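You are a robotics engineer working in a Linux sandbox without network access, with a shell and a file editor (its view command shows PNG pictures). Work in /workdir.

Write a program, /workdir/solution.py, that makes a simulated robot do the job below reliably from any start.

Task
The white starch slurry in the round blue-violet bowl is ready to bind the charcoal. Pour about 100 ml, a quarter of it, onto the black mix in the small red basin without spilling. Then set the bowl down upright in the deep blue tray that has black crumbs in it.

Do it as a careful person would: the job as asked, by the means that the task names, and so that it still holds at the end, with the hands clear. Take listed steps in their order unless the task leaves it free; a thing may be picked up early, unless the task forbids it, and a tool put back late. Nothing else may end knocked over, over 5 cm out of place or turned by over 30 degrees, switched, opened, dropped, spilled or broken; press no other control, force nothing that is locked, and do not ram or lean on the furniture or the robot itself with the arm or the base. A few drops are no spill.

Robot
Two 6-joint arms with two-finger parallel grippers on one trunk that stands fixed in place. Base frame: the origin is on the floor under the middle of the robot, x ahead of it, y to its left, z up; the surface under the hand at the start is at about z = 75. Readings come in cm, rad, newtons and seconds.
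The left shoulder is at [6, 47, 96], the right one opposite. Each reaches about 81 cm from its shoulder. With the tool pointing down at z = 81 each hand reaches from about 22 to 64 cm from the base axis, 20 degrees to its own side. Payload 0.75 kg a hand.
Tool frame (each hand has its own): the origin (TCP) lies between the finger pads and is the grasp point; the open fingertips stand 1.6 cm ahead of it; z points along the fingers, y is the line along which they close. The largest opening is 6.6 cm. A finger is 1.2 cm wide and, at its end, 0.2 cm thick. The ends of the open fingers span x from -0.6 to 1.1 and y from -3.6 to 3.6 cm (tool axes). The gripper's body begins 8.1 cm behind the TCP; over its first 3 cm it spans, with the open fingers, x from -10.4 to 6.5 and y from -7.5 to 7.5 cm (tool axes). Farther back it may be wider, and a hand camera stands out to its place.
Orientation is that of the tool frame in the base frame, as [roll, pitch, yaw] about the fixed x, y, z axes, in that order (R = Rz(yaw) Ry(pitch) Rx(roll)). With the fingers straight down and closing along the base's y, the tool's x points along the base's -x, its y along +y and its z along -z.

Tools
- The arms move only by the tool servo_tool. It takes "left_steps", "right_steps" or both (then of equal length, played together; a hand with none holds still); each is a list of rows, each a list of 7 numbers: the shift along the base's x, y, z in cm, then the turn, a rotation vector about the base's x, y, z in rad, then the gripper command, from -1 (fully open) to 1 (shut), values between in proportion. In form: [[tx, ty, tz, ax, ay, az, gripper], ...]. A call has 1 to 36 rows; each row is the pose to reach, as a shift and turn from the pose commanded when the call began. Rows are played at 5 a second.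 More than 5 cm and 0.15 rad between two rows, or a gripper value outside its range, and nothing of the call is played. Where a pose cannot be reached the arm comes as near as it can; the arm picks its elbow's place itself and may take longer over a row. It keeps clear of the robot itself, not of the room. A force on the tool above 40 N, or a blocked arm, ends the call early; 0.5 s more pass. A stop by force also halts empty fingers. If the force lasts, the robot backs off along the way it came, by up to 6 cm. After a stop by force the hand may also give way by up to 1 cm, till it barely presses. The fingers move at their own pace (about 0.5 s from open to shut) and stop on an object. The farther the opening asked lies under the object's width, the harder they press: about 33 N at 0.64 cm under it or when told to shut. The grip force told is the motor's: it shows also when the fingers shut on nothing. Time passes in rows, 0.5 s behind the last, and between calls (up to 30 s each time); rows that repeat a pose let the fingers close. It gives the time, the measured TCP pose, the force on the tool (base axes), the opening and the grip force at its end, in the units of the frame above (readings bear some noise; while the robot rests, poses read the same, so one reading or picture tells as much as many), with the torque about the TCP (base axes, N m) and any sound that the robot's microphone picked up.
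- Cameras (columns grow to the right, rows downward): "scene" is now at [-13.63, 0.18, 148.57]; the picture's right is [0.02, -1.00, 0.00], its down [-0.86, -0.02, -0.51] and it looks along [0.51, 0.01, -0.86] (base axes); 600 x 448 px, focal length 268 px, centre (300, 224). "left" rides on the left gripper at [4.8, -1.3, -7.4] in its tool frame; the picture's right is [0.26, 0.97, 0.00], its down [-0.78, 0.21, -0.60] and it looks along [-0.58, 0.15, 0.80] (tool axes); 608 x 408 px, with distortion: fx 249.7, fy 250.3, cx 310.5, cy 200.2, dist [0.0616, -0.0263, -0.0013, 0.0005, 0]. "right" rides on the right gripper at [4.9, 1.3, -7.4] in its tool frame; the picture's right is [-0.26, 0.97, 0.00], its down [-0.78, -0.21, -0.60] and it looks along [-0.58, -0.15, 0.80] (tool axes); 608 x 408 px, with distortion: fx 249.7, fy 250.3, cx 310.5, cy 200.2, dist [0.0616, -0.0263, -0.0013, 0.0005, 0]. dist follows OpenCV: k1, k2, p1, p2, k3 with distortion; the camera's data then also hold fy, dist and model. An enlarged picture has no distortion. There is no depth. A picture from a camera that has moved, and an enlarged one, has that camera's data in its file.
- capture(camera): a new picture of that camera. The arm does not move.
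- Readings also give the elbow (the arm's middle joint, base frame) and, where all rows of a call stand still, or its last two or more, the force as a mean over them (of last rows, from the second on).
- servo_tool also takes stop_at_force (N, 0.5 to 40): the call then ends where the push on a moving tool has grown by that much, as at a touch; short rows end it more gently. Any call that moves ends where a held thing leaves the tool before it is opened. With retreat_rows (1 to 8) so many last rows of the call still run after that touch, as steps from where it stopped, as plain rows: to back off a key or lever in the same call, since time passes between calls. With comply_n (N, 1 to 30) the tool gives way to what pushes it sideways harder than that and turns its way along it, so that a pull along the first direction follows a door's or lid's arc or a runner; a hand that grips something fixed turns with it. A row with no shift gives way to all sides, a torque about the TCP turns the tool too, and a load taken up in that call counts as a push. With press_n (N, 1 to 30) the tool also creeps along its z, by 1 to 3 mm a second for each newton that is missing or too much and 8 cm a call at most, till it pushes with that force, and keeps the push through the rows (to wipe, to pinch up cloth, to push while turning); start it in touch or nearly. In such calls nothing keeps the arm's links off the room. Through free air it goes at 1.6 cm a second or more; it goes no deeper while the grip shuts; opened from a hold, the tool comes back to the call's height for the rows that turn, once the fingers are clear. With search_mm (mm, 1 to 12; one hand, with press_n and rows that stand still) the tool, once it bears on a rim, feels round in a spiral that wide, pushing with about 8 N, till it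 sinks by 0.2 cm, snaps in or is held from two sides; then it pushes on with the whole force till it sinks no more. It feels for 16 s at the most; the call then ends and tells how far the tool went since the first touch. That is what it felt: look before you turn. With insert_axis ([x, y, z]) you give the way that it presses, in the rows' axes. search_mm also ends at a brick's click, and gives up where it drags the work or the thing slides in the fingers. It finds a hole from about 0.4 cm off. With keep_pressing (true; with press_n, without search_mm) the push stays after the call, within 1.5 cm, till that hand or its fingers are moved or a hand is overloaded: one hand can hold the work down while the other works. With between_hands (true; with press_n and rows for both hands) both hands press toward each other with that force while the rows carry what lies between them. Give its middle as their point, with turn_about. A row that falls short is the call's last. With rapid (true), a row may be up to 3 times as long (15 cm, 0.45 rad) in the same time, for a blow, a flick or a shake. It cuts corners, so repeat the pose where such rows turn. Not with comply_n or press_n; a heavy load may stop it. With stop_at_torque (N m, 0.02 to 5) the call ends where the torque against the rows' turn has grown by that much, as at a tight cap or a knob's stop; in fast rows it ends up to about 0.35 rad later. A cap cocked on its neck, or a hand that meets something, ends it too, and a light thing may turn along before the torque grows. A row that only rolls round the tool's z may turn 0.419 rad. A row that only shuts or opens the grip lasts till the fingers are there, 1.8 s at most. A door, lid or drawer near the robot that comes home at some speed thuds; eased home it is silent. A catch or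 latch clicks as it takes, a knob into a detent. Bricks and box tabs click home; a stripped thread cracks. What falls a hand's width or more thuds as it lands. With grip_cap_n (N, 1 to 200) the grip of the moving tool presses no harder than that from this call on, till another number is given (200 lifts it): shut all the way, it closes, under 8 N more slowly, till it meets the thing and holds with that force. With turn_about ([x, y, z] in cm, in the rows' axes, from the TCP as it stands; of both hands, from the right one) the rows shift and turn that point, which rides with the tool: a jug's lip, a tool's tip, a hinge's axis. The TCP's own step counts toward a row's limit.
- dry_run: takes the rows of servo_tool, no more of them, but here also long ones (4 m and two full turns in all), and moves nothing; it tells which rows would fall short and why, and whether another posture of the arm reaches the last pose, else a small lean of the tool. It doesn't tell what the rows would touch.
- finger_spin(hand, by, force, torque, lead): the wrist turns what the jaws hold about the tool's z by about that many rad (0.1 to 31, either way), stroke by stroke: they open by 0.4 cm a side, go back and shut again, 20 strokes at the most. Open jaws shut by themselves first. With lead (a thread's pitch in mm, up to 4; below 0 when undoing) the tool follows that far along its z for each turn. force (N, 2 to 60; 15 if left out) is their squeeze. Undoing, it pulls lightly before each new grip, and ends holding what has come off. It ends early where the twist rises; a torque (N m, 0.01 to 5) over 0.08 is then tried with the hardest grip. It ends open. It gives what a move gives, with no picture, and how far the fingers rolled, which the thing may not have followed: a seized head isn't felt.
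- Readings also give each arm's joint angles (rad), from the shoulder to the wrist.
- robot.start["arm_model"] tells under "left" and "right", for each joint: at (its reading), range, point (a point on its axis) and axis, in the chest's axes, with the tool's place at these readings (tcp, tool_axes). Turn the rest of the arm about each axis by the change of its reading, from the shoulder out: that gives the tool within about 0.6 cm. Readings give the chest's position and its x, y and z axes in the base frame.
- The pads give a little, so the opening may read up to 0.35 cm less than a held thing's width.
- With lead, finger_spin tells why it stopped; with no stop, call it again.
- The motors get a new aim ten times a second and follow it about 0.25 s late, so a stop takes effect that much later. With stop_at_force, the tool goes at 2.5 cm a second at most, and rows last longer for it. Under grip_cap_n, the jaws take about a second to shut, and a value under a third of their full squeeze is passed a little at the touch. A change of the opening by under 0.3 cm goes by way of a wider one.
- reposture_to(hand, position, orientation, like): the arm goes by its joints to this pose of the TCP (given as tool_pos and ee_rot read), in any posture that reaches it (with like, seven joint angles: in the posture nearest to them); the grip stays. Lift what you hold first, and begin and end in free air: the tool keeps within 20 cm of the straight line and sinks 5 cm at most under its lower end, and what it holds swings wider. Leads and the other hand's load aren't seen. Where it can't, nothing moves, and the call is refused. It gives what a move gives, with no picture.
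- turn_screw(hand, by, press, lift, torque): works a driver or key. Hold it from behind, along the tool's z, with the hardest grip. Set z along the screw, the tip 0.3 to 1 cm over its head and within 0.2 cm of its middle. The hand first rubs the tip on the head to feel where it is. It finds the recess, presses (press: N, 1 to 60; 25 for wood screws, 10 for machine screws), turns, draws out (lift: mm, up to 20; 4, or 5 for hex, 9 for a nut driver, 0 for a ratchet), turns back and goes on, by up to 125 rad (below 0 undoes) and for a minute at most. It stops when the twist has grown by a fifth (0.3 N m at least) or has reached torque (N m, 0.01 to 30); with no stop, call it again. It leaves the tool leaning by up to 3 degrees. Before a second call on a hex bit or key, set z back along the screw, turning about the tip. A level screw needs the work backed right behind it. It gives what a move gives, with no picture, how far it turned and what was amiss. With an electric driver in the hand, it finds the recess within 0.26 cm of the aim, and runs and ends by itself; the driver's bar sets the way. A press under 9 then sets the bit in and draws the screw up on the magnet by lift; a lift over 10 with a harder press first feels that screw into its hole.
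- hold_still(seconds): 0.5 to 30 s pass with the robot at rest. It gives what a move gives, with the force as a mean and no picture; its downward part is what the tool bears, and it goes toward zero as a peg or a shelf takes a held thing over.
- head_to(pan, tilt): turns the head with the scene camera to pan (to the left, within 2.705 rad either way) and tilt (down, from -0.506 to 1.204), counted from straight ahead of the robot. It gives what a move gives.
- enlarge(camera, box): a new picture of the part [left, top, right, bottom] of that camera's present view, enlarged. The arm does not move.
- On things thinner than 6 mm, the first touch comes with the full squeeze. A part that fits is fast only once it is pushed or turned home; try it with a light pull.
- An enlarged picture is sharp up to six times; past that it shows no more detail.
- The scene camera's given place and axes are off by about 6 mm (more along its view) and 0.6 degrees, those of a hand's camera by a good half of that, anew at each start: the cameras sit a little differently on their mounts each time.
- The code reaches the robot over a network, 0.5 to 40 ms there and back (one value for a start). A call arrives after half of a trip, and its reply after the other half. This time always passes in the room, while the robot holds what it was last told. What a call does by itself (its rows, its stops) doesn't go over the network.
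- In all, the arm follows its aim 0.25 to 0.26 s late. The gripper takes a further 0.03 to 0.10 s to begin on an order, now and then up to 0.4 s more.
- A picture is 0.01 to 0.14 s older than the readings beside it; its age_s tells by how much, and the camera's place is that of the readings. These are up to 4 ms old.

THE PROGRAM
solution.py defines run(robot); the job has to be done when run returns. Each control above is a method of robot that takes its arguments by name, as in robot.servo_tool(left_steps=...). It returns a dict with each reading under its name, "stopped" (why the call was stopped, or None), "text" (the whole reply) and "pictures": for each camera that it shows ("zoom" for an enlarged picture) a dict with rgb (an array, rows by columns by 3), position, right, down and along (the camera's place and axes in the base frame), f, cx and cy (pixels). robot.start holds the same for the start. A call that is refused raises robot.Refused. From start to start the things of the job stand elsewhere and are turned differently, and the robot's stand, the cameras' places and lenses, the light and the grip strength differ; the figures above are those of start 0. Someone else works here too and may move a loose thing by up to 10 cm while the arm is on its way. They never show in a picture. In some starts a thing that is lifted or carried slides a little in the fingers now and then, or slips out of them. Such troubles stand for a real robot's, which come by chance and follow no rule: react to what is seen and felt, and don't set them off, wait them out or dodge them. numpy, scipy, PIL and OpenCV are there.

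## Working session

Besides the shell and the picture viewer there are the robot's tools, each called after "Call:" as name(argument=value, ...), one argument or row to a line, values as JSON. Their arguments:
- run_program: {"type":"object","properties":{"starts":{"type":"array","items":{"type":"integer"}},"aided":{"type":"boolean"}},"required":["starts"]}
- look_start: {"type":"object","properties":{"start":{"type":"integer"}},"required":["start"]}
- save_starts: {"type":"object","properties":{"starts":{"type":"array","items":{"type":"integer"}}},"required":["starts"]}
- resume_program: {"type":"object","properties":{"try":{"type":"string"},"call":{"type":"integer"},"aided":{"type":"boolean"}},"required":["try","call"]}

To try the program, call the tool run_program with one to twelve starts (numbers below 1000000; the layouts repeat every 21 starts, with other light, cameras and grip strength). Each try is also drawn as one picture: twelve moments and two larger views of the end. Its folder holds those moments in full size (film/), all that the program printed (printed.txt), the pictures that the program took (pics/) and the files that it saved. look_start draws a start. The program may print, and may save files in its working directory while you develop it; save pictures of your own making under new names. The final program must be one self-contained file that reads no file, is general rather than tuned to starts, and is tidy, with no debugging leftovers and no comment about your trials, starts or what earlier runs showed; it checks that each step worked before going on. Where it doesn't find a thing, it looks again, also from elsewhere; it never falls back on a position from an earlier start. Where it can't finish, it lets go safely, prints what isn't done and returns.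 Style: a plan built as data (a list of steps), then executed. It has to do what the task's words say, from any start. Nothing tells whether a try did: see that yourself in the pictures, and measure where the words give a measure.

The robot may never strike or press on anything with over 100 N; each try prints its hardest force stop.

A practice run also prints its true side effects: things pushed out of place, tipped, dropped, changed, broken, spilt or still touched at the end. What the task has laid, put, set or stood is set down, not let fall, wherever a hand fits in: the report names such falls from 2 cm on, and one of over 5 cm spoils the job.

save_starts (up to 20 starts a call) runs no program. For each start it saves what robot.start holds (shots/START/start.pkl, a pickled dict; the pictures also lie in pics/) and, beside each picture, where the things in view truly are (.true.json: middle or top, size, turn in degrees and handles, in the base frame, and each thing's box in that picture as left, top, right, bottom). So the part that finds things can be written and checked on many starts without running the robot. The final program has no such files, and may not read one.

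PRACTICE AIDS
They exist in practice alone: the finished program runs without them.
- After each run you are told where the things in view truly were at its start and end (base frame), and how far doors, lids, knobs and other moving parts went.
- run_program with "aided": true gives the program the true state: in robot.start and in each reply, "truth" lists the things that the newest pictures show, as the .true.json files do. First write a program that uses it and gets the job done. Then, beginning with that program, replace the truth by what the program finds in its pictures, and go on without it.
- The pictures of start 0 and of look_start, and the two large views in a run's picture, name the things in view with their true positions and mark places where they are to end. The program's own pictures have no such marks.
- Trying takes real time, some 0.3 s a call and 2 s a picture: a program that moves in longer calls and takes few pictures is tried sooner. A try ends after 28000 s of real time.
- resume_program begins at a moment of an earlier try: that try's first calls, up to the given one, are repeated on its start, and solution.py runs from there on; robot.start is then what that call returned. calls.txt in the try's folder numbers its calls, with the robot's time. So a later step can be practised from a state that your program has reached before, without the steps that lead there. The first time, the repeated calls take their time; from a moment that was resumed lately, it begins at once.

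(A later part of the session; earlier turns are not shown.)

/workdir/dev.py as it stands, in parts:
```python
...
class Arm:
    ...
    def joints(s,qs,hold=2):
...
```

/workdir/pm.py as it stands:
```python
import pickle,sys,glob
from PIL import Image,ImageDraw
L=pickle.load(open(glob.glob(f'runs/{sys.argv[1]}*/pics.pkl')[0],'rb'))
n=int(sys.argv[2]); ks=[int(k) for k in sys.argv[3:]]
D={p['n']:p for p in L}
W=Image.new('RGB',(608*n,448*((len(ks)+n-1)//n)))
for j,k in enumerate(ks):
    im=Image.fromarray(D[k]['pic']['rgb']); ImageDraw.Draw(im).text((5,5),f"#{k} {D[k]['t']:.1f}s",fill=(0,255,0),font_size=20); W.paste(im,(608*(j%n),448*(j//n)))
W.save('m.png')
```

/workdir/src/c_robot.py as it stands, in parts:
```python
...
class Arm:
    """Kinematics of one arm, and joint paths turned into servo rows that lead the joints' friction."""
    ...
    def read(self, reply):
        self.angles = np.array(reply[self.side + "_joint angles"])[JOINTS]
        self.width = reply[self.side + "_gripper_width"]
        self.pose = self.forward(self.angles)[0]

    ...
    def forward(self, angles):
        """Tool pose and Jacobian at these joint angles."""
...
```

```bash
cd /workdir; head -75 runs/017_start9/notes.txt | cut -c1-210
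```

```text
   0.0 #0 == look over the table
  12.4 #5 mount [-0.58, 0.51] -0.6
  12.4 #5 level 393.42 0. [43.01, 6.38,84.78] 0. || true [42.4, 8.3, 80.1] tilt 0
  12.4 #7 basin [54.53,37.69,82.8 ] 0.81
  12.4 #9 tray [ 45.24,-35.7 , 80.87] 0.87 pipe [ 41.14,-40.3 , 87.37] 0.76
  12.4 #9 == grip the rim with the left hand
  12.4 #9 ways [(80, 0.22), (90, 0.22), (100, 0.22)]
  24.3 #13 stayed [ 0.14,-0.  ,-0.18] 1.
  24.3 #14 hand sees [-1.68, 2.67, 0.4 ] [-0.1 ,-0.33] 0.39
  26.4 #16 stayed [ 0.17,-0.01,-0.21] 0.97
  33.7 #20 held [43.25, 6.51,84.54] tilt 0.33 seen 0.81 grip [10.85,-4.13] [ -0.26, -0.16,-10.97] w 0.42 || true [42.4, 8.4, 80.2] tilt 0
  33.7 #20 == draw the bowl near enough
  33.7 #20 burden 15.61
  33.7 #20 == lift the bowl
  36.7 #22 held [43.43, 5.49,85.51] tilt 8.15 seen 0.87 grip [11.62,-2.11] [-8.41,-1.78,-9.14] w 0.63 || true [42.6, 8.1, 81.1] tilt 8
  39.7 #24 held [43.5 , 5.5 ,88.16] tilt 0.63 seen 0.9 grip [11.54,-1.73] [-8.86,-2.15,-8.53] w 0.63 || true [42.8, 7.5, 83.7] tilt 1
  39.7 #25 held [43.53, 5.49,88.14] tilt 0.59 seen 0.92 grip [11.55,-1.7 ] [-8.84,-2.09,-8.67] w 0.63 || true [42.8, 7.5, 83.7] tilt 1
  39.7 #25 TROUBLE the bowl hangs badly in the fingers
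  39.7 #25 == right the bowl
  39.7 #25 == put the bowl back on the table
  39.7 #27 basin [54.54,37.69,82.8 ] 0.72
  39.7 #29 tray [ 45.24,-35.7 , 80.88] 0.87 pipe [ 41.14,-40.3 , 87.38] 0.76
  42.4 #31 held [41.77, 3.72,87.97] tilt 0.28 seen 0.89 grip [11.54,-1.79] [-8.83,-1.92,-8.53] w 0.63 || true [41.0, 5.6, 83.5] tilt 0
  44.4 #33 held [41.84, 3.99,86.24] tilt 0.43 seen 0.87 grip [11.56,-1.7 ] [-8.8 ,-2.05,-8.42] w 0.63 || true [41.1, 5.9, 81.7] tilt 0
  47.0 #35 held [42.02, 3.81,84.81] tilt 1.4 seen 0.88 grip [11.55,-1.64] [-8.86,-2.2 ,-7.8 ] w 0.63 || true [41.3, 5.6, 80.3] tilt 1
  47.0 #35 == let go
  54.5 #38 == look over the table
  63.1 #42 level 393.08 0.34 [41.81, 4.63,84.8 ] 0.03 || true [41.2, 6.5, 80.1] tilt 0
  63.1 #44 basin [54.53,37.7 ,82.8 ] 0.84
  63.1 #46 tray [ 45.25,-35.7 , 80.86] 0.85 pipe [ 41.15,-40.3 , 87.36] 0.76
  63.1 #46 == grip the rim with the left hand
  63.1 #46 ways [(90, 0.22), (80, 0.22), (100, 0.23)]
  75.4 #50 stayed [ 0.19,-0.01,-0.22] 0.97
  75.4 #51 hand sees [-1.71, 2.45, 0.29] [ 0.19,-1.  ] 0.4
  77.2 #53 stayed [ 0.2 ,-0.02,-0.24] 0.97
  84.7 #57 held [41.21, 4.87,84.55] tilt 0.57 seen 0.78 grip [10.94,-4.18] [ 1.12,-0.08,-4.97] w 0.47 || true [40.4, 6.8, 80.2] tilt 0
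  84.7 #57 == draw the bowl near enough
  84.7 #57 burden 15.02
  84.7 #57 == lift the bowl
  87.7 #59 held [41.71, 4.69,89.1 ] tilt 0.48 seen 0.8 grip [10.95,-4.2 ] [ 1.16,-0.1 ,-5.43] w 0.47 || true [40.9, 6.6, 84.7] tilt 0
  87.7 #60 held [41.71, 4.69,89.11] tilt 0.47 seen 0.8 grip [10.95,-4.21] [ 1.14,-0.1 ,-5.45] w 0.47 || true [40.9, 6.6, 84.7] tilt 0
  87.7 #60 == carry it to the basin
  87.7 #62 basin [54.55,37.71,82.8 ] 0.64
  87.7 #62 pour way 0.5 100. [ 1.21, 1.37,15.1 ]
  91.0 #64 TROUBLE the bowl is not to be seen in the hand
  91.0 #64 == right the bowl
  91.0 #64 == put the bowl back on the table
  91.0 #66 basin [54.54,37.69,82.8 ] 0.82
  91.0 #68 tray [ 45.25,-35.71, 80.86] 0.87 pipe [ 41.15,-40.31, 87.36] 0.75
  95.6 #70 held [42.46, 1.37,84.57] tilt 0.18 seen 0.8 grip [12.86, 0.54] [-0.75,-1.45,-5.2 ] w 1.11 || true [41.7, 3.3, 80.1] tilt 0
  98.0 #72 held [41.7 , 4.39,85.8 ] tilt 9.54 seen 0.79 grip [12.78,-0.15] [-9.81,-1.47,-4.66] w 1.09 || true [41.0, 7.0, 81.2] tilt 10
 101.7 #74 held [42.26, 3.6 ,84.78] tilt 0.02 seen 0.87 grip [12.66, 0.17] [-11.54, -2.48, -3.7 ] w 1.02 || true [41.7, 5.5, 80.1] tilt 0
 101.7 #74 == let go
 109.2 #77 == look over the table
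 117.7 #81 level 289.33 104.09 [41.88, 5.71,84.83] 0.04 || true [41.3, 7.6, 80.1] tilt 0
 117.7 #83 basin [54.53,37.69,82.8 ] 0.84
 117.7 #85 tray [ 45.24,-35.7 , 80.86] 0.85 pipe [ 41.14,-40.3 , 87.36] 0.76
 117.7 #85 == grip the rim with the right hand
 117.7 #85 ways [(250, 2.09), (240, 2.39), (260, 2.58)]
 131.0 #89 stayed [ 0.05, 0.01,-0.05] 0.93
 131.0 #90 hand sees [ 0.48, 0.88,-0.59] [ 2.75,-0.17] 0.42
 133.1 #92 stayed [ 0.05, 0.01,-0.06] 0.89
 140.6 #96 held [42.15, 5.35,84.74] tilt 0.1 seen 0.81 grip [ 7.3 ,-5.25] [ 0.81,-2.48, 3.22] w 0.38 || true [41.5, 7.3, 80.1] tilt 0
 140.6 #96 == draw the bowl near enough
 140.6 #96 burden 18.11
 140.6 #98 basin [54.54,37.7 ,82.8 ] 0.83
 140.6 #100 tray [ 45.38,-35.86, 80.6 ] 0.6 pipe [ 58.08,-27.56, 87.1 ] 0.19
 140.6 #100 ways [(250, 1.16), (260, 1.45), (240, 1.52)]
 143.3 #102 held [41.91, 3.73,84.88] tilt 0.82 seen 0.83 grip [ 7.14,-5.28] [ 1.8 ,-2.5 , 3.67] w 0.33 || true [41.3, 5.7, 80.2] tilt 1
 143.3 #102 == lift the bowl
 146.1 #104 held [42.86, 5.93,85.47] tilt 6.21 seen 0.76 grip [ 8.48,-1.27] [-6.97,-2.4 , 2.91] w 0.67 || true [42.1, 7.4, 80.9] tilt 6
 148.7 #106 held [43.34, 6.03,89.03] tilt 3.57 seen 0.78 grip [ 8.3,-1.3] [-11.29, -2.72,  2.8 ] w 0.68 || true [42.7, 7.7, 84.4] tilt 4
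 148.7 #107 held [43.29, 6.02,89.09] tilt 3.55 seen 0.78 grip [ 8.27,-1.36] [-11.3, -2.6,  2.5] w 0.68 || true [42.7, 7.7, 84.4] tilt 4
 148.7 #107 TROUBLE the bowl hangs badly in the fingers
 148.7 #107 == right the bowl
```

```bash
cd /workdir && head -48 runs/017_start3/notes.txt | cut -c1-210; echo; head -60 runs/017_start17/notes.txt | cut -c1-210
```

```text
   0.0 #0 == look over the table
  11.7 #5 mount [-0.8 ,-0.46] -0.83
  11.7 #5 level 404.08 0. [52.06,-2.75,84.78] 0. || true [52.0, -3.0, 80.1] tilt 0
  11.7 #7 basin [56.33,20.99,82.8 ] 0.72
  11.7 #9 tray [ 44.72,-34.94, 80.45] 0.94 pipe [ 50.82,-36.74, 86.95] 0.95
  11.7 #9 == grip the rim with the left hand
  11.7 #9 ways [(140, 6.63), (120, 7.6), (150, 7.72)]
  24.9 #13 stayed [ 0.02,-0.01,-0.  ] 0.81
  24.9 #14 hand sees [-0.2 ,-0.26, 0.02] [-0.91,-0.62] 0.42
  26.7 #16 stayed [ 0.35,-0.08,-0.34] 0.74
  34.5 #20 held [52.31,-2.7 ,84.62] tilt 0.17 seen 0.75 grip [ 8.69,-4.94] [-0.52,-0.59,-4.42] w 0.36 || true [52.1, -2.9, 80.1] tilt 0
  34.5 #20 == draw the bowl near enough
  34.5 #20 burden 19.01
  34.5 #23 tray [ 44.73,-34.94, 80.45] 0.98 pipe [ 50.83,-36.74, 86.95] 0.94
  34.5 #23 ways [(110, 0.8), (120, 1.21), (130, 2.04)]
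  42.4 #25 held [42.07,-2.58,84.76] tilt 0.11 seen 0.81 grip [ 8.45,-5.08] [-0.56, 0.23,-3.84] w 0.36 || true [41.9, -2.8, 80.1] tilt 0
  42.4 #25 == lift the bowl
  45.1 #27 held [42.75,-4.2 ,86.26] tilt 4.48 seen 0.75 grip [ 9.19,-2.42] [-6.56,-0.62,-3.31] w 0.45 || true [42.4, -4.1, 81.7] tilt 4
  47.5 #29 held [41.45,-6.93,89.51] tilt 2.94 seen 0.33 grip [10.8 ,-1.22] [-9.19,-5.62,12.09] w 1.04 || true [43.6, -5.3, 81.4] tilt 11
  47.5 #30 held [43.99,-5.88,85.86] tilt 10.94 seen 0.72 grip [10.58, 0.43] [-20.15, -1.43, -2.49] w 1.04 || true [43.6, -5.3, 81.4] tilt 11
  47.5 #30 TROUBLE the bowl hangs badly in the fingers
  47.5 #30 == right the bowl
  47.5 #30 == put the bowl back on the table
  47.5 #33 tray [ 44.72,-34.93, 80.46] 0.94 pipe [ 50.82,-36.73, 86.96] 0.94
  47.5 #33 ways [(110, 0.8), (120, 1.21), (130, 2.04)]
  51.4 #35 TROUBLE the bowl is not to be seen in the hand
  51.4 #35 == lower the bowl by feel
  60.8 #39 STOPPED stopped in row 8 (left hand): the held thing left the tool; the commanded pose is now the measured one
  60.8 #39 TROUBLE the arm was stopped: stopped in row 8 (left hand): the held thing left the tool; the commanded pose is now the measured one
  60.8 #39 == let go
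  68.1 #42 == look over the table
  78.5 #47 level 212. 192.08 [43.83,-9.14,85.06] 0.27 || true [44.0, -9.4, 80.1] tilt 0
  78.5 #49 basin [56.33,20.98,82.8 ] 0.68
  78.5 #51 tray [ 44.72,-34.92, 80.45] 0.9 pipe [ 50.82,-36.72, 86.95] 0.94
  78.5 #51 == grip the rim with the right hand
  78.5 #51 ways [(190, 4.43), (260, 4.55), (180, 4.88)]
  92.2 #55 stayed [ 0.21, 0.  ,-0.23] 0.71
  92.2 #56 hand sees [0.2 ,0.54,0.89] [-2.11, 2.66] 0.37
  94.0 #58 stayed [-0.05,-0.01, 0.05] 0.7
 101.1 #62 held [44.41,-9.32,85.07] tilt 0.74 seen 0.68 grip [ 8.62,-4.54] [-2.08, 3.51, 2.41] w 0.35 || true [44.4, -9.5, 80.2] tilt 1
 101.1 #62 == draw the bowl near enough
 101.1 #62 burden 15.11
 101.1 #62 == lift the bowl
 103.8 #64 held [44.67,-8.77,89.56] tilt 1.44 seen 0.69 grip [ 8.71,-4.45] [-1.98, 3.86, 2.35] w 0.35 || true [44.7, -8.9, 84.8] tilt 2
 103.8 #65 held [44.65,-8.77,89.58] tilt 1.45 seen 0.69 grip [ 8.68,-4.48] [-2.  , 3.88, 2.31] w 0.35 || true [44.7, -8.9, 84.8] tilt 2
 103.8 #65 == set the bowl in the tray
 103.8 #67 tray [ 44.74,-34.95, 80.45] 0.78 pipe [ 50.84,-36.75, 86.95] 0.42
 103.8 #67 spot [ 38.06,-30.11, 80.45] [ 7.6,-3.2, 0. ] 1.2

   0.0 #0 == look over the table
  12.5 #5 mount [-0.36,-0.45] -1.85
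  12.5 #5 level 396.8 0. [45.56,-1.39,84.78] 0. || true [47.0, -3.0, 80.1] tilt 0
  12.5 #7 basin [46.2 ,22.93,82.8 ] 0.82
  12.5 #9 tray [ 47.67,-38.8 , 80.25] 0.81 pipe [ 50.27,-44.7 , 86.75] 0.83
  12.5 #9 == grip the rim with the left hand
  12.5 #9 ways [(120, 3.75), (150, 4.32), (110, 4.33)]
  25.7 #13 stayed [ 0.05,-0.01,-0.06] 0.97
  25.7 #14 hand sees [ 0.34,-2.23,-1.79] [-3.5 ,-5.94] 0.41
  27.9 #16 stayed [ 0.12,-0.03,-0.11] 0.83
  35.4 #20 held [46.04,-0.6 ,84.73] tilt 0.63 seen 0.78 grip [ 6.21,-6.02] [ 2.97,-6.33,-9.73] w 0.33 || true [47.4, -2.2, 80.2] tilt 1
  35.4 #20 == draw the bowl near enough
  35.4 #20 burden 17.91
  35.4 #23 tray [ 47.68,-38.8 , 80.23] 0.79 pipe [ 50.28,-44.7 , 86.73] 0.84
  35.4 #23 ways [(140, 2.73), (110, 2.91), (100, 3.08)]
  39.4 #25 held [42.38,-0.78,84.76] tilt 0.67 seen 0.77 grip [ 6.17,-5.82] [  2.24, -7.07,-11.43] w 0.31 || true [43.7, -2.3, 80.2] tilt 1
  39.4 #25 == lift the bowl
  42.1 #27 held [43.06,-2.43,85.51] tilt 7.02 seen 0.73 grip [ 6.95,-2.48] [-5.63,-6.86,-8.84] w 0.47 || true [44.1, -3.6, 80.9] tilt 7
  45.0 #29 held [43.37,-2.63,88.09] tilt 2.42 seen 0.78 grip [ 7.2 ,-2.12] [ -7.91, -5.87,-11.87] w 0.51 || true [44.6, -4.0, 83.6] tilt 2
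  45.0 #30 held [43.37,-2.64,88.09] tilt 2.43 seen 0.79 grip [ 7.21,-2.12] [ -7.91, -5.86,-11.88] w 0.51 || true [44.6, -4.0, 83.6] tilt 2
  45.0 #30 TROUBLE the bowl hangs badly in the fingers
  45.0 #30 == right the bowl
  45.0 #30 == put the bowl back on the table
  45.0 #33 tray [ 47.67,-38.82, 80.27] 0.82 pipe [ 50.27,-44.62, 86.77] 0.87
  47.4 #35 held [41.98,-1.08,88.21] tilt 0.53 seen 0.8 grip [ 7.19,-2.28] [ -8.02, -5.51,-12.99] w 0.51 || true [43.3, -2.6, 83.7] tilt 1
  49.4 #37 held [42.16,-0.88,86.35] tilt 0.77 seen 0.81 grip [ 7.25,-2.24] [ -7.96, -5.16,-14.31] w 0.51 || true [43.5, -2.4, 81.8] tilt 1
  52.0 #39 held [42.13,-1.03,84.89] tilt 1.6 seen 0.82 grip [ 7.32,-2.4 ] [ -7.61, -4.82,-14.98] w 0.51 || true [43.5, -2.7, 80.4] tilt 2
  52.0 #39 == let go
  59.3 #42 == look over the table
  71.6 #47 level 398.68 -1.88 [41.37,-0.6 ,84.82] 0.19 || true [42.8, -2.2, 80.1] tilt 0
  71.6 #49 basin [46.2 ,22.93,82.8 ] 0.81
  71.6 #51 tray [ 47.67,-38.8 , 80.26] 0.82 pipe [ 50.27,-44.7 , 86.76] 0.84
  71.6 #51 == grip the rim with the left hand
  71.6 #51 ways [(110, 2.68), (140, 2.74), (150, 3.57)]
  84.8 #55 stayed [ 0.08,-0.01,-0.1 ] 0.98
  84.8 #56 hand sees [-0.19,-1.9 ,-1.92] [-2.79,-5.96] 0.42
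  87.1 #58 stayed [ 0.18,-0.03,-0.21] 0.84
  94.6 #62 held [41.34,-0.02,84.7 ] tilt 0.14 seen 0.82 grip [ 6.31,-5.95] [ 3.57,-5.65,-6.6 ] w 0.33 || true [42.7, -1.5, 80.1] tilt 0
  94.6 #62 == draw the bowl near enough
  94.6 #62 burden 16.8
  94.6 #62 == lift the bowl
  97.4 #64 held [41.56,-0.45,89.21] tilt 0.78 seen 0.81 grip [ 6.36,-6.02] [ 3.67,-5.63,-5.6 ] w 0.33 || true [42.9, -2.0, 84.7] tilt 1
  97.4 #65 held [41.58,-0.45,89.19] tilt 0.78 seen 0.82 grip [ 6.37,-6.  ] [ 3.66,-5.61,-5.82] w 0.33 || true [42.9, -2.0, 84.7] tilt 1
  97.4 #65 == carry it to the basin
  97.4 #67 basin [46.19,22.92,82.8 ] 0.42
  97.4 #67 pour way 0.5 90. [ 1.6 , 1.03,13.24]
 100.7 #68 STOPPED stopped in row 12 (left hand): the held thing left the tool; the commanded pose is now the measured one
 100.7 #68 TROUBLE the arm was stopped: stopped in row 12 (left hand): the held thing left the tool; the commanded pose is now the measured one
 100.7 #68 == let go
 104.6 #70 == look over the table
 116.1 #75 level 399.66 -2.87 [41.31,-1.94,84.82] 0.21 || true [42.7, -3.5, 80.1] tilt 0
 116.1 #77 basin [46.2 ,22.92,82.8 ] 0.79
 116.1 #79 tray [ 47.68,-38.8 , 80.25] 0.81 pipe [ 50.28,-44.7 , 86.75] 0.84
 116.1 #79 == grip the rim with the left hand
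 116.1 #79 ways [(140, 2.82), (100, 3.07), (110, 3.27)]
 130.3 #83 stayed [-0.01, 0.  , 0.01] 0.84
 130.3 #84 hand sees [ 1.59,-2.56,-0.32] [-5.11,-5.06] 0.38
 132.6 #86 stayed [-0.01,-0.  , 0.02] 0.77
 140.0 #90 held [42.52,-0.84,84.93] tilt 1.95 seen 0.75 grip [ 6.31,-5.55] [ -0.05, -7.44,-17.01] w 0.34 || true [43.9, -2.5, 80.4] tilt 2
 140.0 #90 == draw the bowl near enough
```

```bash
cd /workdir && sed -n 60,110p runs/017_start17/notes.txt | cut -c1-200 | grep -v "basin \[\|tray \[\|stayed\|ways"; python3 pm.py 017_start9 3 22 64 65 67 70 72
```

```text
 140.0 #90 == draw the bowl near enough
 140.0 #90 burden 17.45
 140.0 #90 == lift the bowl
 142.8 #92 held [42.53,-1.47,88.76] tilt 0.93 seen 0.72 grip [ 6.27,-5.61] [  0.23, -7.9 ,-14.66] w 0.34 || true [43.8, -3.1, 84.2] tilt 1
 142.8 #93 held [42.54,-1.48,88.76] tilt 0.94 seen 0.72 grip [ 6.28,-5.61] [  0.26, -7.89,-14.62] w 0.34 || true [43.8, -3.1, 84.2] tilt 1
 142.8 #93 == carry it to the basin
 142.8 #94 pour way 0.5 90. [ 1.58, 1.06,13.24]
 146.0 #96 held [42.01,-2.5 ,98.45] tilt 1.47 seen 0.69 grip [ 6.  ,-5.68] [ 0.83,-8.49,-8.97] w 0.34 || true [43.4, -4.2, 93.8] tilt 1
 151.4 #98 held [ 43.95, 28.18,100.76] tilt 12.17 seen 0.77 grip [ 7.01,-6.58] [ 5.94, 0.67,-0.02] w 0.34 || true [46.4, 26.1, 96.2] tilt 13
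 151.4 #99 held [ 43.9 , 28.15,100.81] tilt 12.06 seen 0.74 grip [ 7.04,-6.63] [5.88,0.61,0.36] w 0.34 || true [46.4, 26.1, 96.2] tilt 13
 151.4 #99 == aim the lip at the mix
 154.3 #101 held [45.04,34.65,97.1 ] tilt 24.8 seen 0.76 grip [ 7.71,-4.2 ] [ 9.06,-2.24,12.3 ] w 0.34 || true [46.8, 35.1, 92.8] tilt 25
 158.0 #104 held [45.92,33.79,98.06] tilt 37.89 seen 0.81 grip [ 7.74,-3.35] [ 8.87,-5.02,15.55] w 0.34 || true [47.7, 35.1, 94.3] tilt 38
 158.0 #106 held [45.92,33.79,98.06] tilt 37.92 seen 0.82 grip [ 7.74,-3.36] [ 8.83,-5.  ,15.52] w 0.34 || true [47.7, 35.1, 94.3] tilt 38
 158.0 #106 == pour
 158.0 #106 goal 46.27
 163.3 #108 held [45.75,32.4 ,98.12] tilt 45.53 seen 0.73 grip [ 7.8 ,-3.14] [ 8.44,-6.14,19.33] w 0.34 || true [47.8, 34.3, 94.6] tilt 46
 165.5 #110 held [46.08,32.19,98.67] tilt 46.38 seen 0.71 grip [ 7.61,-3.21] [ 8.1 ,-6.74,20.75] w 0.34 || true [48.3, 34.1, 95.1] tilt 47
 167.1 #112 held [46.  ,32.17,98.73] tilt 46.33 seen 0.71 grip [ 7.55,-3.32] [ 8.23,-6.71,20.91] w 0.34 || true [48.3, 34.1, 95.1] tilt 47
 168.7 #114 held [45.98,32.16,98.76] tilt 46.38 seen 0.71 grip [ 7.6,-3.3] [ 8.13,-6.7 ,21.1 ] w 0.34 || true [48.3, 34.1, 95.1] tilt 47
 170.3 #116 held [46.  ,32.17,98.74] tilt 46.33 seen 0.74 grip [ 7.55,-3.3 ] [ 8.2 ,-6.67,20.4 ] w 0.31 || true [48.3, 34.1, 95.2] tilt 47
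 171.9 #118 held [45.99,32.16,98.77] tilt 46.29 seen 0.75 grip [ 7.52,-3.31] [ 8.21,-6.69,20.76] w 0.31 || true [48.3, 34.1, 95.2] tilt 47
 173.5 #120 held [45.97,32.16,98.81] tilt 46.29 seen 0.71 grip [ 7.56,-3.29] [ 8.15,-6.74,20.87] w 0.31 || true [48.3, 34.1, 95.2] tilt 47
 175.1 #122 held [45.97,32.16,98.84] tilt 46.25 seen 0.72 grip [ 7.53,-3.33] [ 8.22,-6.69,20.67] w 0.31 || true [48.3, 34.1, 95.2] tilt 47
 176.7 #124 held [45.96,32.15,98.86] tilt 46.21 seen 0.72 grip [ 7.58,-3.29] [ 8.2 ,-6.73,20.72] w 0.31 || true [48.3, 34.1, 95.2] tilt 47
 178.2 #126 held [45.95,32.15,98.89] tilt 46.22 seen 0.74 grip [ 7.55,-3.32] [ 8.2 ,-6.71,20.78] w 0.31 || true [48.3, 34.1, 95.3] tilt 47
 178.2 #126 == right the bowl
 181.2 #128 held [46.66,34.5 ,98.87] tilt 31.84 seen 0.78 grip [ 7.02,-3.77] [ 7.95,-5.85,13.95] w 0.31 || true [48.7, 35.4, 94.8] tilt 32
 187.5 #131 held [47.  ,29.24,99.4 ] tilt 2.72 seen 0.67 grip [ 6.53,-5.75] [ 7.45,-3.03,-0.58] w 0.31 || true [49.0, 27.8, 94.8] tilt 3
 187.5 #131 == put the bowl back on the table
 193.6 #137 held [ 29.37,  1.64,105.72] tilt 11.03 seen 0.31 grip [  8.83,-12.98] [ 21.02, -1.71,121.62] w 0.31 || true [42.6, -2.6, 91.3] tilt 8
 199.9 #143 TROUBLE the bowl is not to be seen in the hand
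 199.9 #143 == right the bowl
 199.9 #143 == put the bowl back on the table
 199.9 #146 TROUBLE the way is out of the left arm's reach
 199.9 #146 == lower the bowl by feel
 206.4 #149 STOPPED stopped in row 11 (left hand): the force on the tool passed its limit at 40 N (the readings are from after the stop); the commanded pose is now the measured one
 206.4 #149 TROUBLE the arm was stopped: stopped in row 11 (left hand): the force on the tool passed its limit at 40 N (the readings are from after the stop); the commanded pose is now the measured on
 206.4 #149 == let go
 214.0 #152 == look over the table
 225.9 #157 level 273.98 122.81 [50.25,11.52,84.72] 0.28 || true [51.8, 9.9, 80.1] tilt 0
```

View /workdir/m.png

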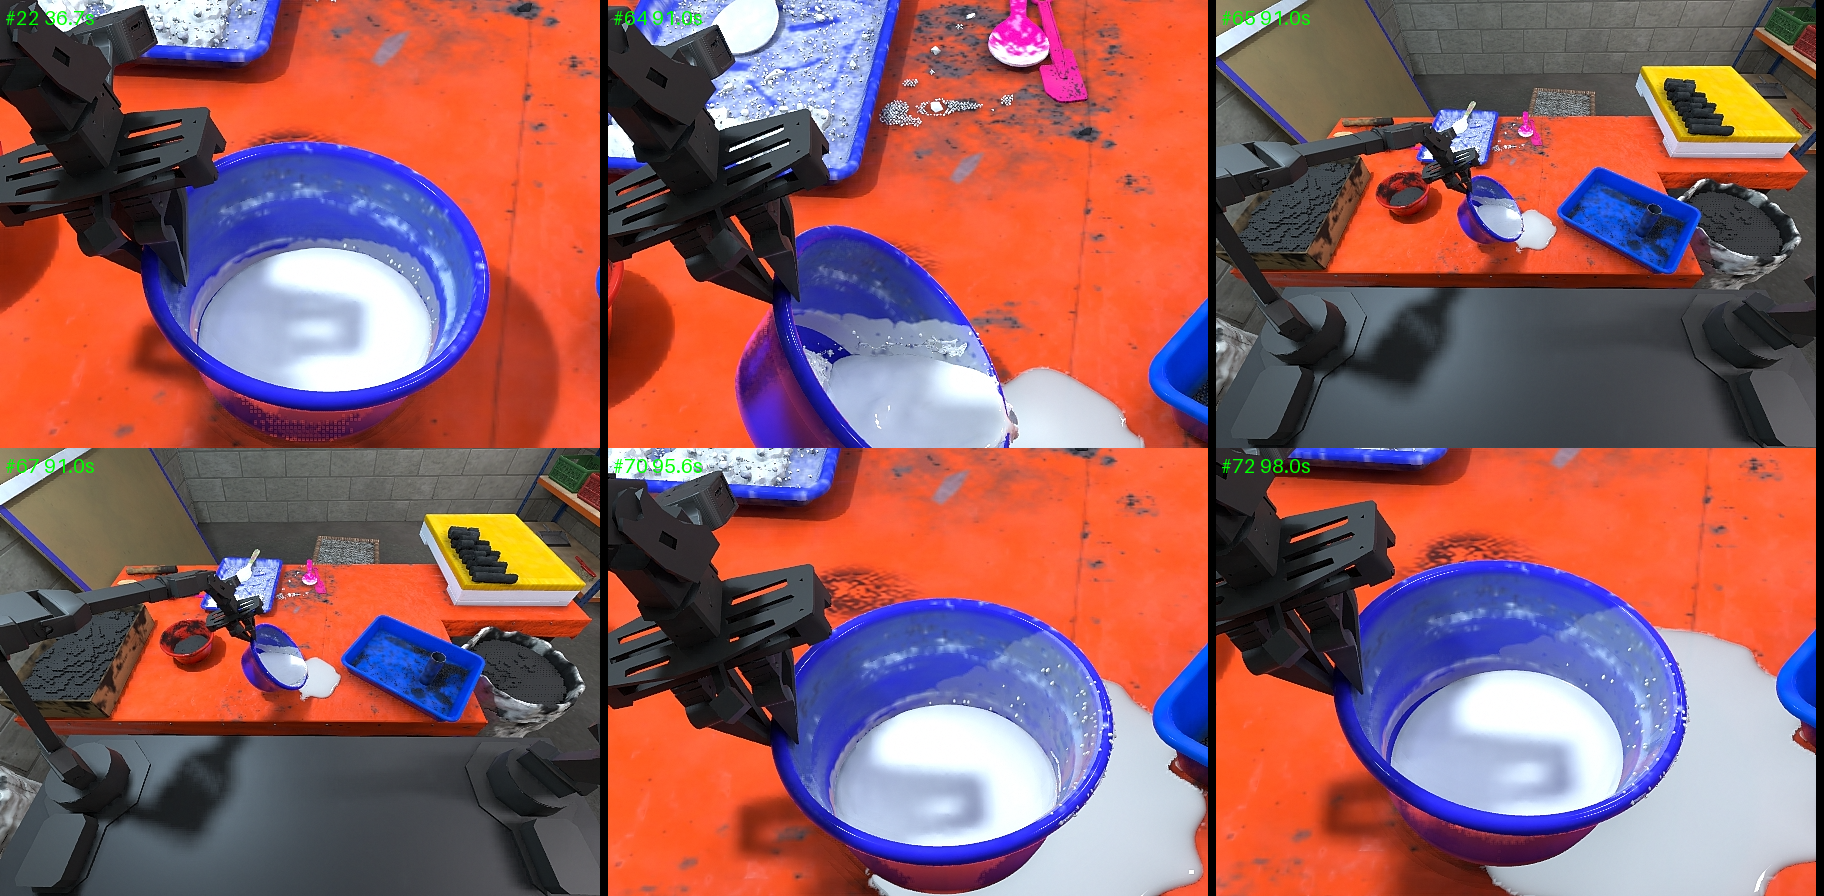

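```bash
cd /workdir && cat > ev.py <<'EOF'
import pickle,sys,glob,numpy as np
exec(''.join(open(f'src/{f}.py').read() for f in ('a_head','b_vision','c_robot')))
for r in sorted(glob.glob('runs/0%s*/joints.pkl'%sys.argv[1])):
    D=pickle.load(open(r,'rb')); arms={s:Arm(D['start'],s) for s in('left','right')}; seg=[]; out=[]
    def flush():
        if len(seg)>1:
            z0=seg[0]['z']; ev=''
            for a,b in zip(seg,seg[1:]):
                if abs(b['w']-a['w'])>.07 or b['ff']<.7*seg[0]['ff']: ev+=' [#%d +%.1fs h %.1f->%.1f w %.2f->%.2f ff %.0f]'%(b['n'],b['t']-seg[0]['t'],a['z']-z0,b['z']-z0,a['w'],b['w'],b['ff'])
            out.append('  %s ff %.0f w %.2f held %.0fs maxh %.0f%s'%(seg[0]['side'][0],seg[0]['ff'],seg[0]['w'],seg[-1]['t']-seg[0]['t'],max(s['z'] for s in seg)-z0,ev))
        seg.clear()
    for j in D['J']:
        if j['opening']>0: flush(); continue
        j['z']=arms[j['side']].forward(j['q'])[0][2,3]; seg.append(j)
    flush()
    if any('[' in o for o in out): print(r[5:-11]); print('\n'.join(o[:230] for o in out))
EOF
python3 ev.py '1[4-7]'
```

```text
017_start15
  l ff 24 w 0.46 held 70s maxh 21
  r ff 24 w 0.36 held 25s maxh 20 [#113 +6.6s h 4.4->16.0 w 0.36->0.70 ff 24]
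017_start17
  l ff 33 w 0.33 held 17s maxh 8 [#26 +6.7s h 0.4->5.2 w 0.31->0.47 ff 33]
  l ff 33 w 0.33 held 6s maxh 15 [#68 +6.1s h 4.3->15.1 w 0.33->0.02 ff 26]
  l ff 32 w 0.34 held 66s maxh 23 [#149 +66.4s h 4.5->0.9 w 0.31->0.77 ff 32]
  r ff 33 w 0.37 held 30s maxh 22 [#181 +10.4s h 5.2->8.2 w 0.42->1.04 ff 33]
  r ff 33 w 0.38 held 25s maxh 17
017_start3
  l ff 33 w 0.36 held 26s maxh 20 [#26 +10.6s h 0.0->4.9 w 0.36->0.45 ff 33] [#28 +13.0s h 4.9->8.6 w 0.45->1.04 ff 33] [#34 +16.9s h 8.6->19.0 w 1.04->0.79 ff 33] [#38 +24.3s h 20.2->8.8 w 0.79->1.02 ff 34] [#39 +26.3s h 8.8->6.3
  r ff 33 w 0.35 held 44s maxh 17
  r ff 33 w 0.37 held 41s maxh 16
  r ff 33 w 0.44 held 43s maxh 17
  r ff 33 w 0.33 held 43s maxh 18 [#261 +6.6s h 4.6->16.5 w 0.33->0.45 ff 33]
  r ff 33 w 0.39 held 44s maxh 18
017_start9
  l ff 29 w 0.42 held 13s maxh 6 [#21 +3.0s h 0.0->4.6 w 0.42->0.63 ff 29]
  l ff 29 w 0.47 held 17s maxh 15 [#63 +6.3s h 4.6->15.0 w 0.47->1.04 ff 29] [#69 +10.9s h 15.0->4.8 w 1.04->1.11 ff 29] [#73 +17.0s h 7.5->4.7 w 1.09->1.02 ff 29]
  r ff 29 w 0.38 held 15s maxh 9 [#103 +5.5s h 0.0->5.6 w 0.33->0.67 ff 29]
  r ff 29 w 0.34 held 23s maxh 16
```

```bash
cd /workdir && for s in 8 11 15 12 6; do echo "-- $s"; grep "level\|pour way\|mount" runs/017_start$s/notes.txt | cut -c1-120; awk '/== pour/{f=1} /== right/{f=0} f' runs/017_start$s/notes.txt | grep held | awk '{for(i=1;i<=NF;i++) if($i=="tilt") printf "%s ", $(i+1); printf "| "}'; echo; done; for s in 0 4; do echo "-- 012 $s"; grep "level\|pour way\|mount" runs/012_start$s/notes.txt | cut -c1-120; awk '/== pour/{f=1} /== right/{f=0} f' runs/012_start$s/notes.txt | grep held | awk '{for(i=1;i<=NF;i++) if($i=="tilt") printf "%s ", $(i+1); printf "| "}'; echo; done
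```

```text
-- 8
  12.3 #5 mount [-0.29,-0.17] -0.04
  12.3 #5 level 405.75 0. [49.14, 2.9 ,84.78] 0. || true [49.7, 2.5, 80.1] tilt 0
  37.2 #24 pour way 0.5 110. [ 1.09, 1.16,16.17]
 114.1 #85 level 290.17 115.59 [41.44, 3.52,84.76] 0.13 || true [41.9, 3.2, 80.1] tilt 0
 175.3 #126 level 266.74 139.01 [ 47.39,-39.83, 85.54] 0.82 || true [47.7, -40.5, 80.5] tilt 0
46.12 47 | 46.14 47 | 46.19 47 | 46.12 47 | 46.15 47 | 46.17 47 | 46.18 47 | 46.23 47 | 46.24 47 | 
-- 11
  12.3 #5 mount [-0.28,-0.17] 1.34
  12.3 #5 level 400.03 0. [52.26,-4.07,84.78] 0. || true [52.9, -3.8, 80.1] tilt 0
  43.6 #29 pour way 0.5 90. [ 1.15, 1.32,15.85]
 125.7 #92 level 291.38 108.66 [41.61,-2.99,84.91] 0.18 || true [42.3, -2.8, 80.1] tilt 0
 187.3 #135 level 287.24 112.8 [ 41.26,-39.  , 86.  ] 0.54 || true [42.6, -39.3, 80.5] tilt 0
45.38 46 | 46.29 46 | 46.28 46 | 46.29 46 | 46.27 46 | 46.29 46 | 46.31 46 | 46.25 46 | 46.24 46 | 46.21 46 | 
-- 15
  11.8 #5 mount [-0.61, 0.21] 0.18
  11.8 #5 level 399.89 0. [49.68,-0.53,84.78] 0. || true [49.2, -0.7, 80.1] tilt 0
  44.9 #29 pour way 0.5 90. [ 1.12, 1.27,16.25]
 123.7 #92 level 271.08 128.81 [41.95, 0.08,84.83] 0.03 || true [41.5, -0.1, 80.1] tilt 0
 185.3 #135 level 270.6 129.28 [ 42.63,-29.83, 85.38] 0.38 || true [42.3, -30.1, 80.5] tilt 0
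45.41 46 | 46.71 47 | 46.77 47 | 46.75 47 | 46.8 47 | 46.87 47 | 46.9 47 | 46.88 47 | 46.81 47 | 46.96 47 | 
-- 12
  11.6 #5 mount [-0.08, 0.07] -0.02
  11.6 #5 level 399.47 0. [38.37, 1.32,84.78] 0. || true [38.0, 1.6, 80.1] tilt 0
  36.6 #24 pour way 1.5 120. [ 1.11, 1.12,16.27]
 115.4 #87 level 274.87 124.6 [37.82, 1.47,84.76] 0.07 || true [37.4, 1.7, 80.1] tilt 0
 175.1 #130 level 264.76 134.71 [ 41.41,-37.71, 85.55] 0.6 || true [41.7, -37.7, 80.5] tilt 0
45.55 46 | 46.81 47 | 46.78 47 | 46.83 47 | 46.81 47 | 46.85 47 | 46.85 47 | 46.89 47 | 46.89 47 | 46.88 47 | 
-- 6
  11.6 #5 mount [-0.06, 0.09] 0.46
  11.6 #5 level 405.15 0. [49.12,-0.73,84.78] 0. || true [48.5, -0.9, 80.1] tilt 0
  42.5 #31 pour way 0.5 110. [ 1.13, 1.24,16.02]
 125.0 #96 level 290.39 114.76 [42.14,-0.02,84.83] 0.08 || true [41.5, -0.1, 80.1] tilt 0
 182.8 #137 level 296.19 108.97 [ 47.68,-30.35, 85.51] 0.47 || true [47.1, -30.7, 80.5] tilt 0
45.47 46 | 46.79 47 | 46.78 47 | 46.77 47 | 46.77 47 | 46.74 47 | 46.75 47 | 46.75 47 | 46.72 47 | 46.73 47 | 
-- 012 0
  12.4 #5 mount [-0.58,-0.01] 0.37
  12.4 #5 level 392.79 0. [34.17,11.39,84.78] 0. || true [33.8, 11.3, 80.1] tilt 0
  35.6 #24 pour way 1 90
 113.2 #83 level 272.98 119.8 [33.93,11.51,84.81] 0.08 || true [33.6, 11.4, 80.1] tilt 0
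 172.0 #123 level 285.44 107.34 [ 41.13,-21.36, 85.68] 0.77 || true [41.1, -21.7, 80.5] tilt 0
44.64 45 | 45.98 47 | 46.64 47 | 46.7 47 | 46.61 47 | 46.51 47 | 46.47 47 | 
-- 012 4
  12.2 #5 mount [-0.23,-0.65] 0.6
  12.2 #5 level 404.24 0. [47.33, 1.58,84.78] 0. || true [47.0, 2.0, 80.1] tilt 0
  35.5 #24 pour way 1 90
 111.5 #80 level 288.36 115.88 [47.85, 1.14,84.78] 0.1 || true [47.5, 1.6, 80.1] tilt 0
 167.6 #120 level 306.73 97.52 [ 46.67,-28.75, 85.88] 0.54 || true [47.0, -28.7, 80.5] tilt 0
44.58 45 | 46.23 47 | 46.25 47 | 46.25 47 | 46.25 47 | 46.24 47 | 
```

```bash
cd /workdir && sed -n 62,100p runs/017_start3/notes.txt | cut -c1-190 | head -0; awk '/#65 == set/{f=1} f' runs/017_start3/notes.txt | head -14 | cut -c1-220; python3 - <<'EOF'
import pickle,numpy as np
exec(''.join(open(f'/workdir/src/{f}.py').read() for f in ('a_head','b_vision','c_robot')))
D=pickle.load(open('/workdir/runs/017_start3/joints.pkl','rb')); a=Arm(D['start'],'right')
for j in D['J']:
    if 60<j['n']<80: print(j['n'],j['q'].round(2),j['cmd'].round(2),j['F'],a.forward(j['q'])[0][:3,3].round(1),bool(j['stopped']))
EOF
```

```text
 103.8 #65 == set the bowl in the tray
 103.8 #67 tray [ 44.74,-34.95, 80.45] 0.78 pipe [ 50.84,-36.75, 86.95] 0.42
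 103.8 #67 spot [ 38.06,-30.11, 80.45] [ 7.6,-3.2, 0. ] 1.2
 103.8 #67 ways [(260, 1.03), (250, 1.33), (240, 1.41)]
 107.5 #69 held [ 44.66, -7.82,100.69] tilt 1.34 seen 0.62 grip [ 8.55,-4.09] [-3.02, 4.27, 0.49] w 0.38 || true [44.8, -8.0, 95.8] tilt 1
 113.4 #71 held [ 39.58,-29.29,101.37] tilt 5.95 seen 0.74 grip [ 9.68,-3.43] [-1.84, 0.95, 5.7 ] w 0.44 || true [39.8, -29.3, 96.7] tilt 6
 113.4 #73 tray [ 44.69,-34.89, 80.53] 0.69 pipe [ 50.19,-39.29, 87.03] 0.21
 113.4 #73 spot [ 38.01,-30.04, 80.53] [ 7.6,-3.2, 0. ] 1.2
 117.1 #75 held [ 38.27,-29.93, 92.16] tilt 1.68 seen 0.66 grip [ 9.69,-3.22] [-3.43, 0.12, 6.91] w 0.45 || true [38.1, -30.3, 87.4] tilt 1
 119.3 #77 held [ 37.9 ,-30.36, 88.22] tilt 0.32 seen 0.64 grip [ 9.54,-3.11] [-3.28,-0.2 , 7.47] w 0.45 || true [37.7, -30.6, 83.4] tilt 1
 121.0 #79 held [ 37.5 ,-29.93, 86.54] tilt 1.25 seen 0.72 grip [ 9.61,-3.46] [-3.64, 0.52, 5.38] w 0.45 || true [37.5, -30.4, 81.4] tilt 2
 122.8 #81 held [ 37.64,-29.88, 86.38] tilt 0.34 seen 0.72 grip [ 9.59,-3.64] [-3.8 , 0.78, 5.17] w 0.45 || true [37.9, -30.4, 81.1] tilt 1
 124.3 #83 held [ 38.41,-30.33, 86.24] tilt 0.71 seen 0.71 grip [ 9.55,-3.41] [-3.67, 0.42, 6.15] w 0.45 || true [38.6, -30.7, 81.1] tilt 1
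 126.4 #84 STOPPED stopped in row 8 (right hand): the force on the tool passed its limit at 40 N (the readings are from after the stop); the commanded pose is now the measured one
61 [ 1.02  0.52  1.77 -0.5   0.7   2.76] [ 1.01  0.5   1.76 -0.48  0.68  2.74] [2.1, 6.7, -0.7] [ 35.8 -10.4  80.6] False
63 [ 1.02  0.44  1.74 -0.47  0.78  2.7 ] [ 1.02  0.4   1.72 -0.45  0.76  2.69] [0.8, 0.7, -13.3] [36.1 -9.9 85. ] False
68 [ 1.03  0.29  1.55 -0.37  1.08  2.52] [ 1.02  0.25  1.54 -0.35  1.07  2.51] [2.2, 0.8, -12.5] [36.2 -9.4 96.6] False
70 [ 0.01 -0.18  2.15  0.49  1.05 -0.05] [ 0.02 -0.18  2.14  0.49  1.04 -0.04] [-5.0, 1.5, -3.2] [ 37.3 -38.4  97.2] False
74 [ 0.01 -0.05  2.3   0.5   0.87 -0.15] [ 0.02 -0.04  2.3   0.5   0.85 -0.14] [1.2, -2.0, 1.8] [ 35.6 -39.3  89.1] False
76 [-0.01  0.06  2.34  0.6   0.77 -0.31] [-0.01  0.08  2.34  0.6   0.75 -0.31] [1.2, -0.1, 3.7] [ 35.2 -39.5  85.1] False
78 [-0.    0.13  2.35  0.63  0.73 -0.36] [ 0.01  0.14  2.34  0.63  0.71 -0.35] [-2.0, -2.6, 2.6] [ 35.2 -39.3  83.1] False
```

```bash
cd /workdir && grep -B2 -A3 "STOPPED.*right" runs/017_start3/notes.txt | grep -v "==\|TROUBLE\|basin\|tray \[" | cut -c1-175; python3 - <<'EOF'
import pickle,numpy as np
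exec(''.join(open(f'/workdir/src/{f}.py').read() for f in ('a_head','b_vision','c_robot')))
D=pickle.load(open('/workdir/runs/017_start3/joints.pkl','rb')); a=Arm(D['start'],'right')
J=D['J']
for k,j in enumerate(J):
    if j['stopped'] and j['side']=='right':
        for j in J[k-2:k+1]: print(j['n'],j['q'].round(2),j['F'],j['T'],a.forward(j['q'])[0][:3,3].round(1),a.forward(j['cmd'])[0][:3,3].round(1),bool(j['stopped']))
EOF
python3 pm.py 017_start3 3 66 73 83
```

```text
 122.8 #81 held [ 37.64,-29.88, 86.38] tilt 0.34 seen 0.72 grip [ 9.59,-3.64] [-3.8 , 0.78, 5.17] w 0.45 || true [37.9, -30.4, 81.1] tilt 1
 124.3 #83 held [ 38.41,-30.33, 86.24] tilt 0.71 seen 0.71 grip [ 9.55,-3.41] [-3.67, 0.42, 6.15] w 0.45 || true [38.6, -30.7, 81.1] tilt 1
 126.4 #84 STOPPED stopped in row 8 (right hand): the force on the tool passed its limit at 40 N (the readings are from after the stop); the commanded pose is now the measured
--
 201.3 #144 held [ 37.58,-29.68, 86.95] tilt 1.17 seen 0.62 grip [ 9.04,-5.76] [3.48,1.09,6.46] w 0.37 || true [37.7, -30.2, 81.7] tilt 1
 203.3 #146 held [ 37.99,-30.35, 85.91] tilt 0.31 seen 0.68 grip [ 8.87,-5.54] [3.27,0.75,8.29] w 0.37 || true [38.0, -30.8, 80.9] tilt 1
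 205.3 #147 STOPPED stopped in row 8 (right hand): the force on the tool passed its limit at 40 N (the readings are from after the stop); the commanded pose is now the measure
--
 283.4 #209 held [ 38.2 ,-30.35, 85.94] tilt 0.18 seen 0.63 grip [ 8.93,-5.35] [ 3.61,-0.28, 4.36] w 0.43 || true [38.2, -30.8, 80.9] tilt 1
 285.5 #211 held [ 38.62,-29.5 , 86.08] tilt 1.08 seen 0.69 grip [ 9.02,-5.83] [3.41,1.26,1.8 ] w 0.44 || true [39.0, -30.0, 80.7] tilt 1
 286.9 #212 STOPPED stopped in row 5 (right hand): the force on the tool passed its limit at 46 N (the readings are from after the stop); the commanded pose is now the measure
--
 364.6 #274 held [ 37.71,-29.83, 86.71] tilt 0.79 seen 0.72 grip [ 9.64,-3.42] [-3.86,-0.58, 6.39] w 0.45 || true [37.8, -30.3, 81.6] tilt 1
 367.1 #276 held [ 38.52,-29.69, 86.11] tilt 1.94 seen 0.76 grip [ 9.69,-3.65] [-3.59, 0.78, 4.93] w 0.46 || true [38.8, -30.1, 80.8] tilt 2
 368.2 #277 STOPPED stopped in row 3 (right hand): the force on the tool passed its limit at 43 N (the readings are from after the stop); the commanded pose is now the measure
--
 446.6 #341 held [ 37.81,-30.07, 86.19] tilt 0.31 seen 0.72 grip [ 9.57,-3.59] [-3.04,-0.03, 7.98] w 0.45 || true [37.9, -30.5, 81.1] tilt 1
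 449.0 #343 held [ 38.41,-29.78, 86.07] tilt 1.67 seen 0.78 grip [ 9.57,-3.86] [-2.77, 1.14, 7.07] w 0.45 || true [38.8, -30.2, 80.8] tilt 2
 450.2 #344 STOPPED stopped in row 4 (right hand): the force on the tool passed its limit at 40 N (the readings are from after the stop); the commanded pose is now the measure
80 [-0.    0.13  2.37  0.68  0.68 -0.39] [9.3, 0.0, -6.2] [-0.25, 0.25, 0.17] [ 35.2 -39.2  82.7] [ 35.6 -39.1  83. ] False
82 [-0.01  0.13  2.37  0.7   0.66 -0.38] [-2.2, 1.0, -5.5] [-0.29, 0.26, 0.16] [ 35.6 -39.4  82.8] [ 36.4 -39.4  83.2] False
84 [-0.01  0.16  2.37  0.77  0.63 -0.47] [2.9, -0.1, 1.6] [-0.02, -0.11, 0.05] [ 36.3 -39.   82.1] [ 35.9 -39.   80.2] True
143 [ 0.09  0.2   2.28  0.45  0.68 -0.23] [-10.4, -1.4, 2.2] [-0.22, 0.38, 0.06] [ 36.2 -38.7  81.3] [ 36.5 -38.4  81.3] False
145 [ 0.08  0.21  2.32  0.5   0.61 -0.23] [2.0, -0.1, 2.3] [-0.12, 0.34, 0.03] [ 35.8 -39.   80.4] [ 35.7 -38.9  80.3] False
147 [ 0.09  0.24  2.31  0.57  0.58 -0.33] [5.3, 0.0, 3.3] [0.1, 0.22, 0.12] [ 36.8 -38.3  80. ] [ 36.5 -38.4  78.5] True
208 [ 0.08  0.2   2.32  0.49  0.61 -0.15] [4.6, -0.5, -1.7] [-0.12, 0.31, 0.05] [ 36.  -39.   80.6] [ 36.1 -39.   80.8] False
210 [ 0.09  0.24  2.3   0.55  0.58 -0.24] [-15.5, -3.7, 31.8] [0.49, 0.43, 0.06] [ 37.2 -38.3  80.1] [ 36.7 -38.5  78.6] False
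212 [ 0.09  0.24  2.3   0.58  0.56 -0.26] [-0.5, 0.5, -1.1] [-0.01, -0.55, -0.17] [ 37.4 -38.3  80.1] [ 35.3 -39.2  76.7] True
273 [-0.02  0.17  2.29  0.61  0.79 -0.42] [1.5, -0.8, 2.8] [-0.29, 0.33, 0.17] [ 36.  -39.3  83.3] [ 35.9 -39.1  83.1] False
275 [-0.02  0.2   2.3   0.71  0.72 -0.49] [-3.2, -1.6, 37.2] [0.77, 0.77, 0.37] [ 36.8 -39.1  82.1] [ 35.9 -39.5  80.3] False
277 [-0.02  0.2   2.31  0.72  0.71 -0.5 ] [0.2, 1.0, 3.5] [-0.17, -0.34, -0.1] [ 36.9 -39.1  82.2] [ 35.2 -39.7  78.7] True
340 [-0.01  0.17  2.31  0.61  0.74 -0.42] [-1.2, 1.6, 1.4] [-0.47, 0.0, 0.05] [ 35.9 -39.5  82.6] [ 35.8 -39.5  82.5] False
342 [-0.01  0.19  2.31  0.69  0.7  -0.49] [-5.6, -4.2, 37.0] [0.6, 0.9, 0.33] [ 36.6 -39.1  81.9] [ 35.7 -39.4  80.1] False
344 [-0.01  0.2   2.32  0.7   0.68 -0.5 ] [3.1, 1.1, 0.7] [-0.17, -0.2, -0.08] [ 36.7 -39.1  81.9] [ 35.1 -39.4  78.4] True
```

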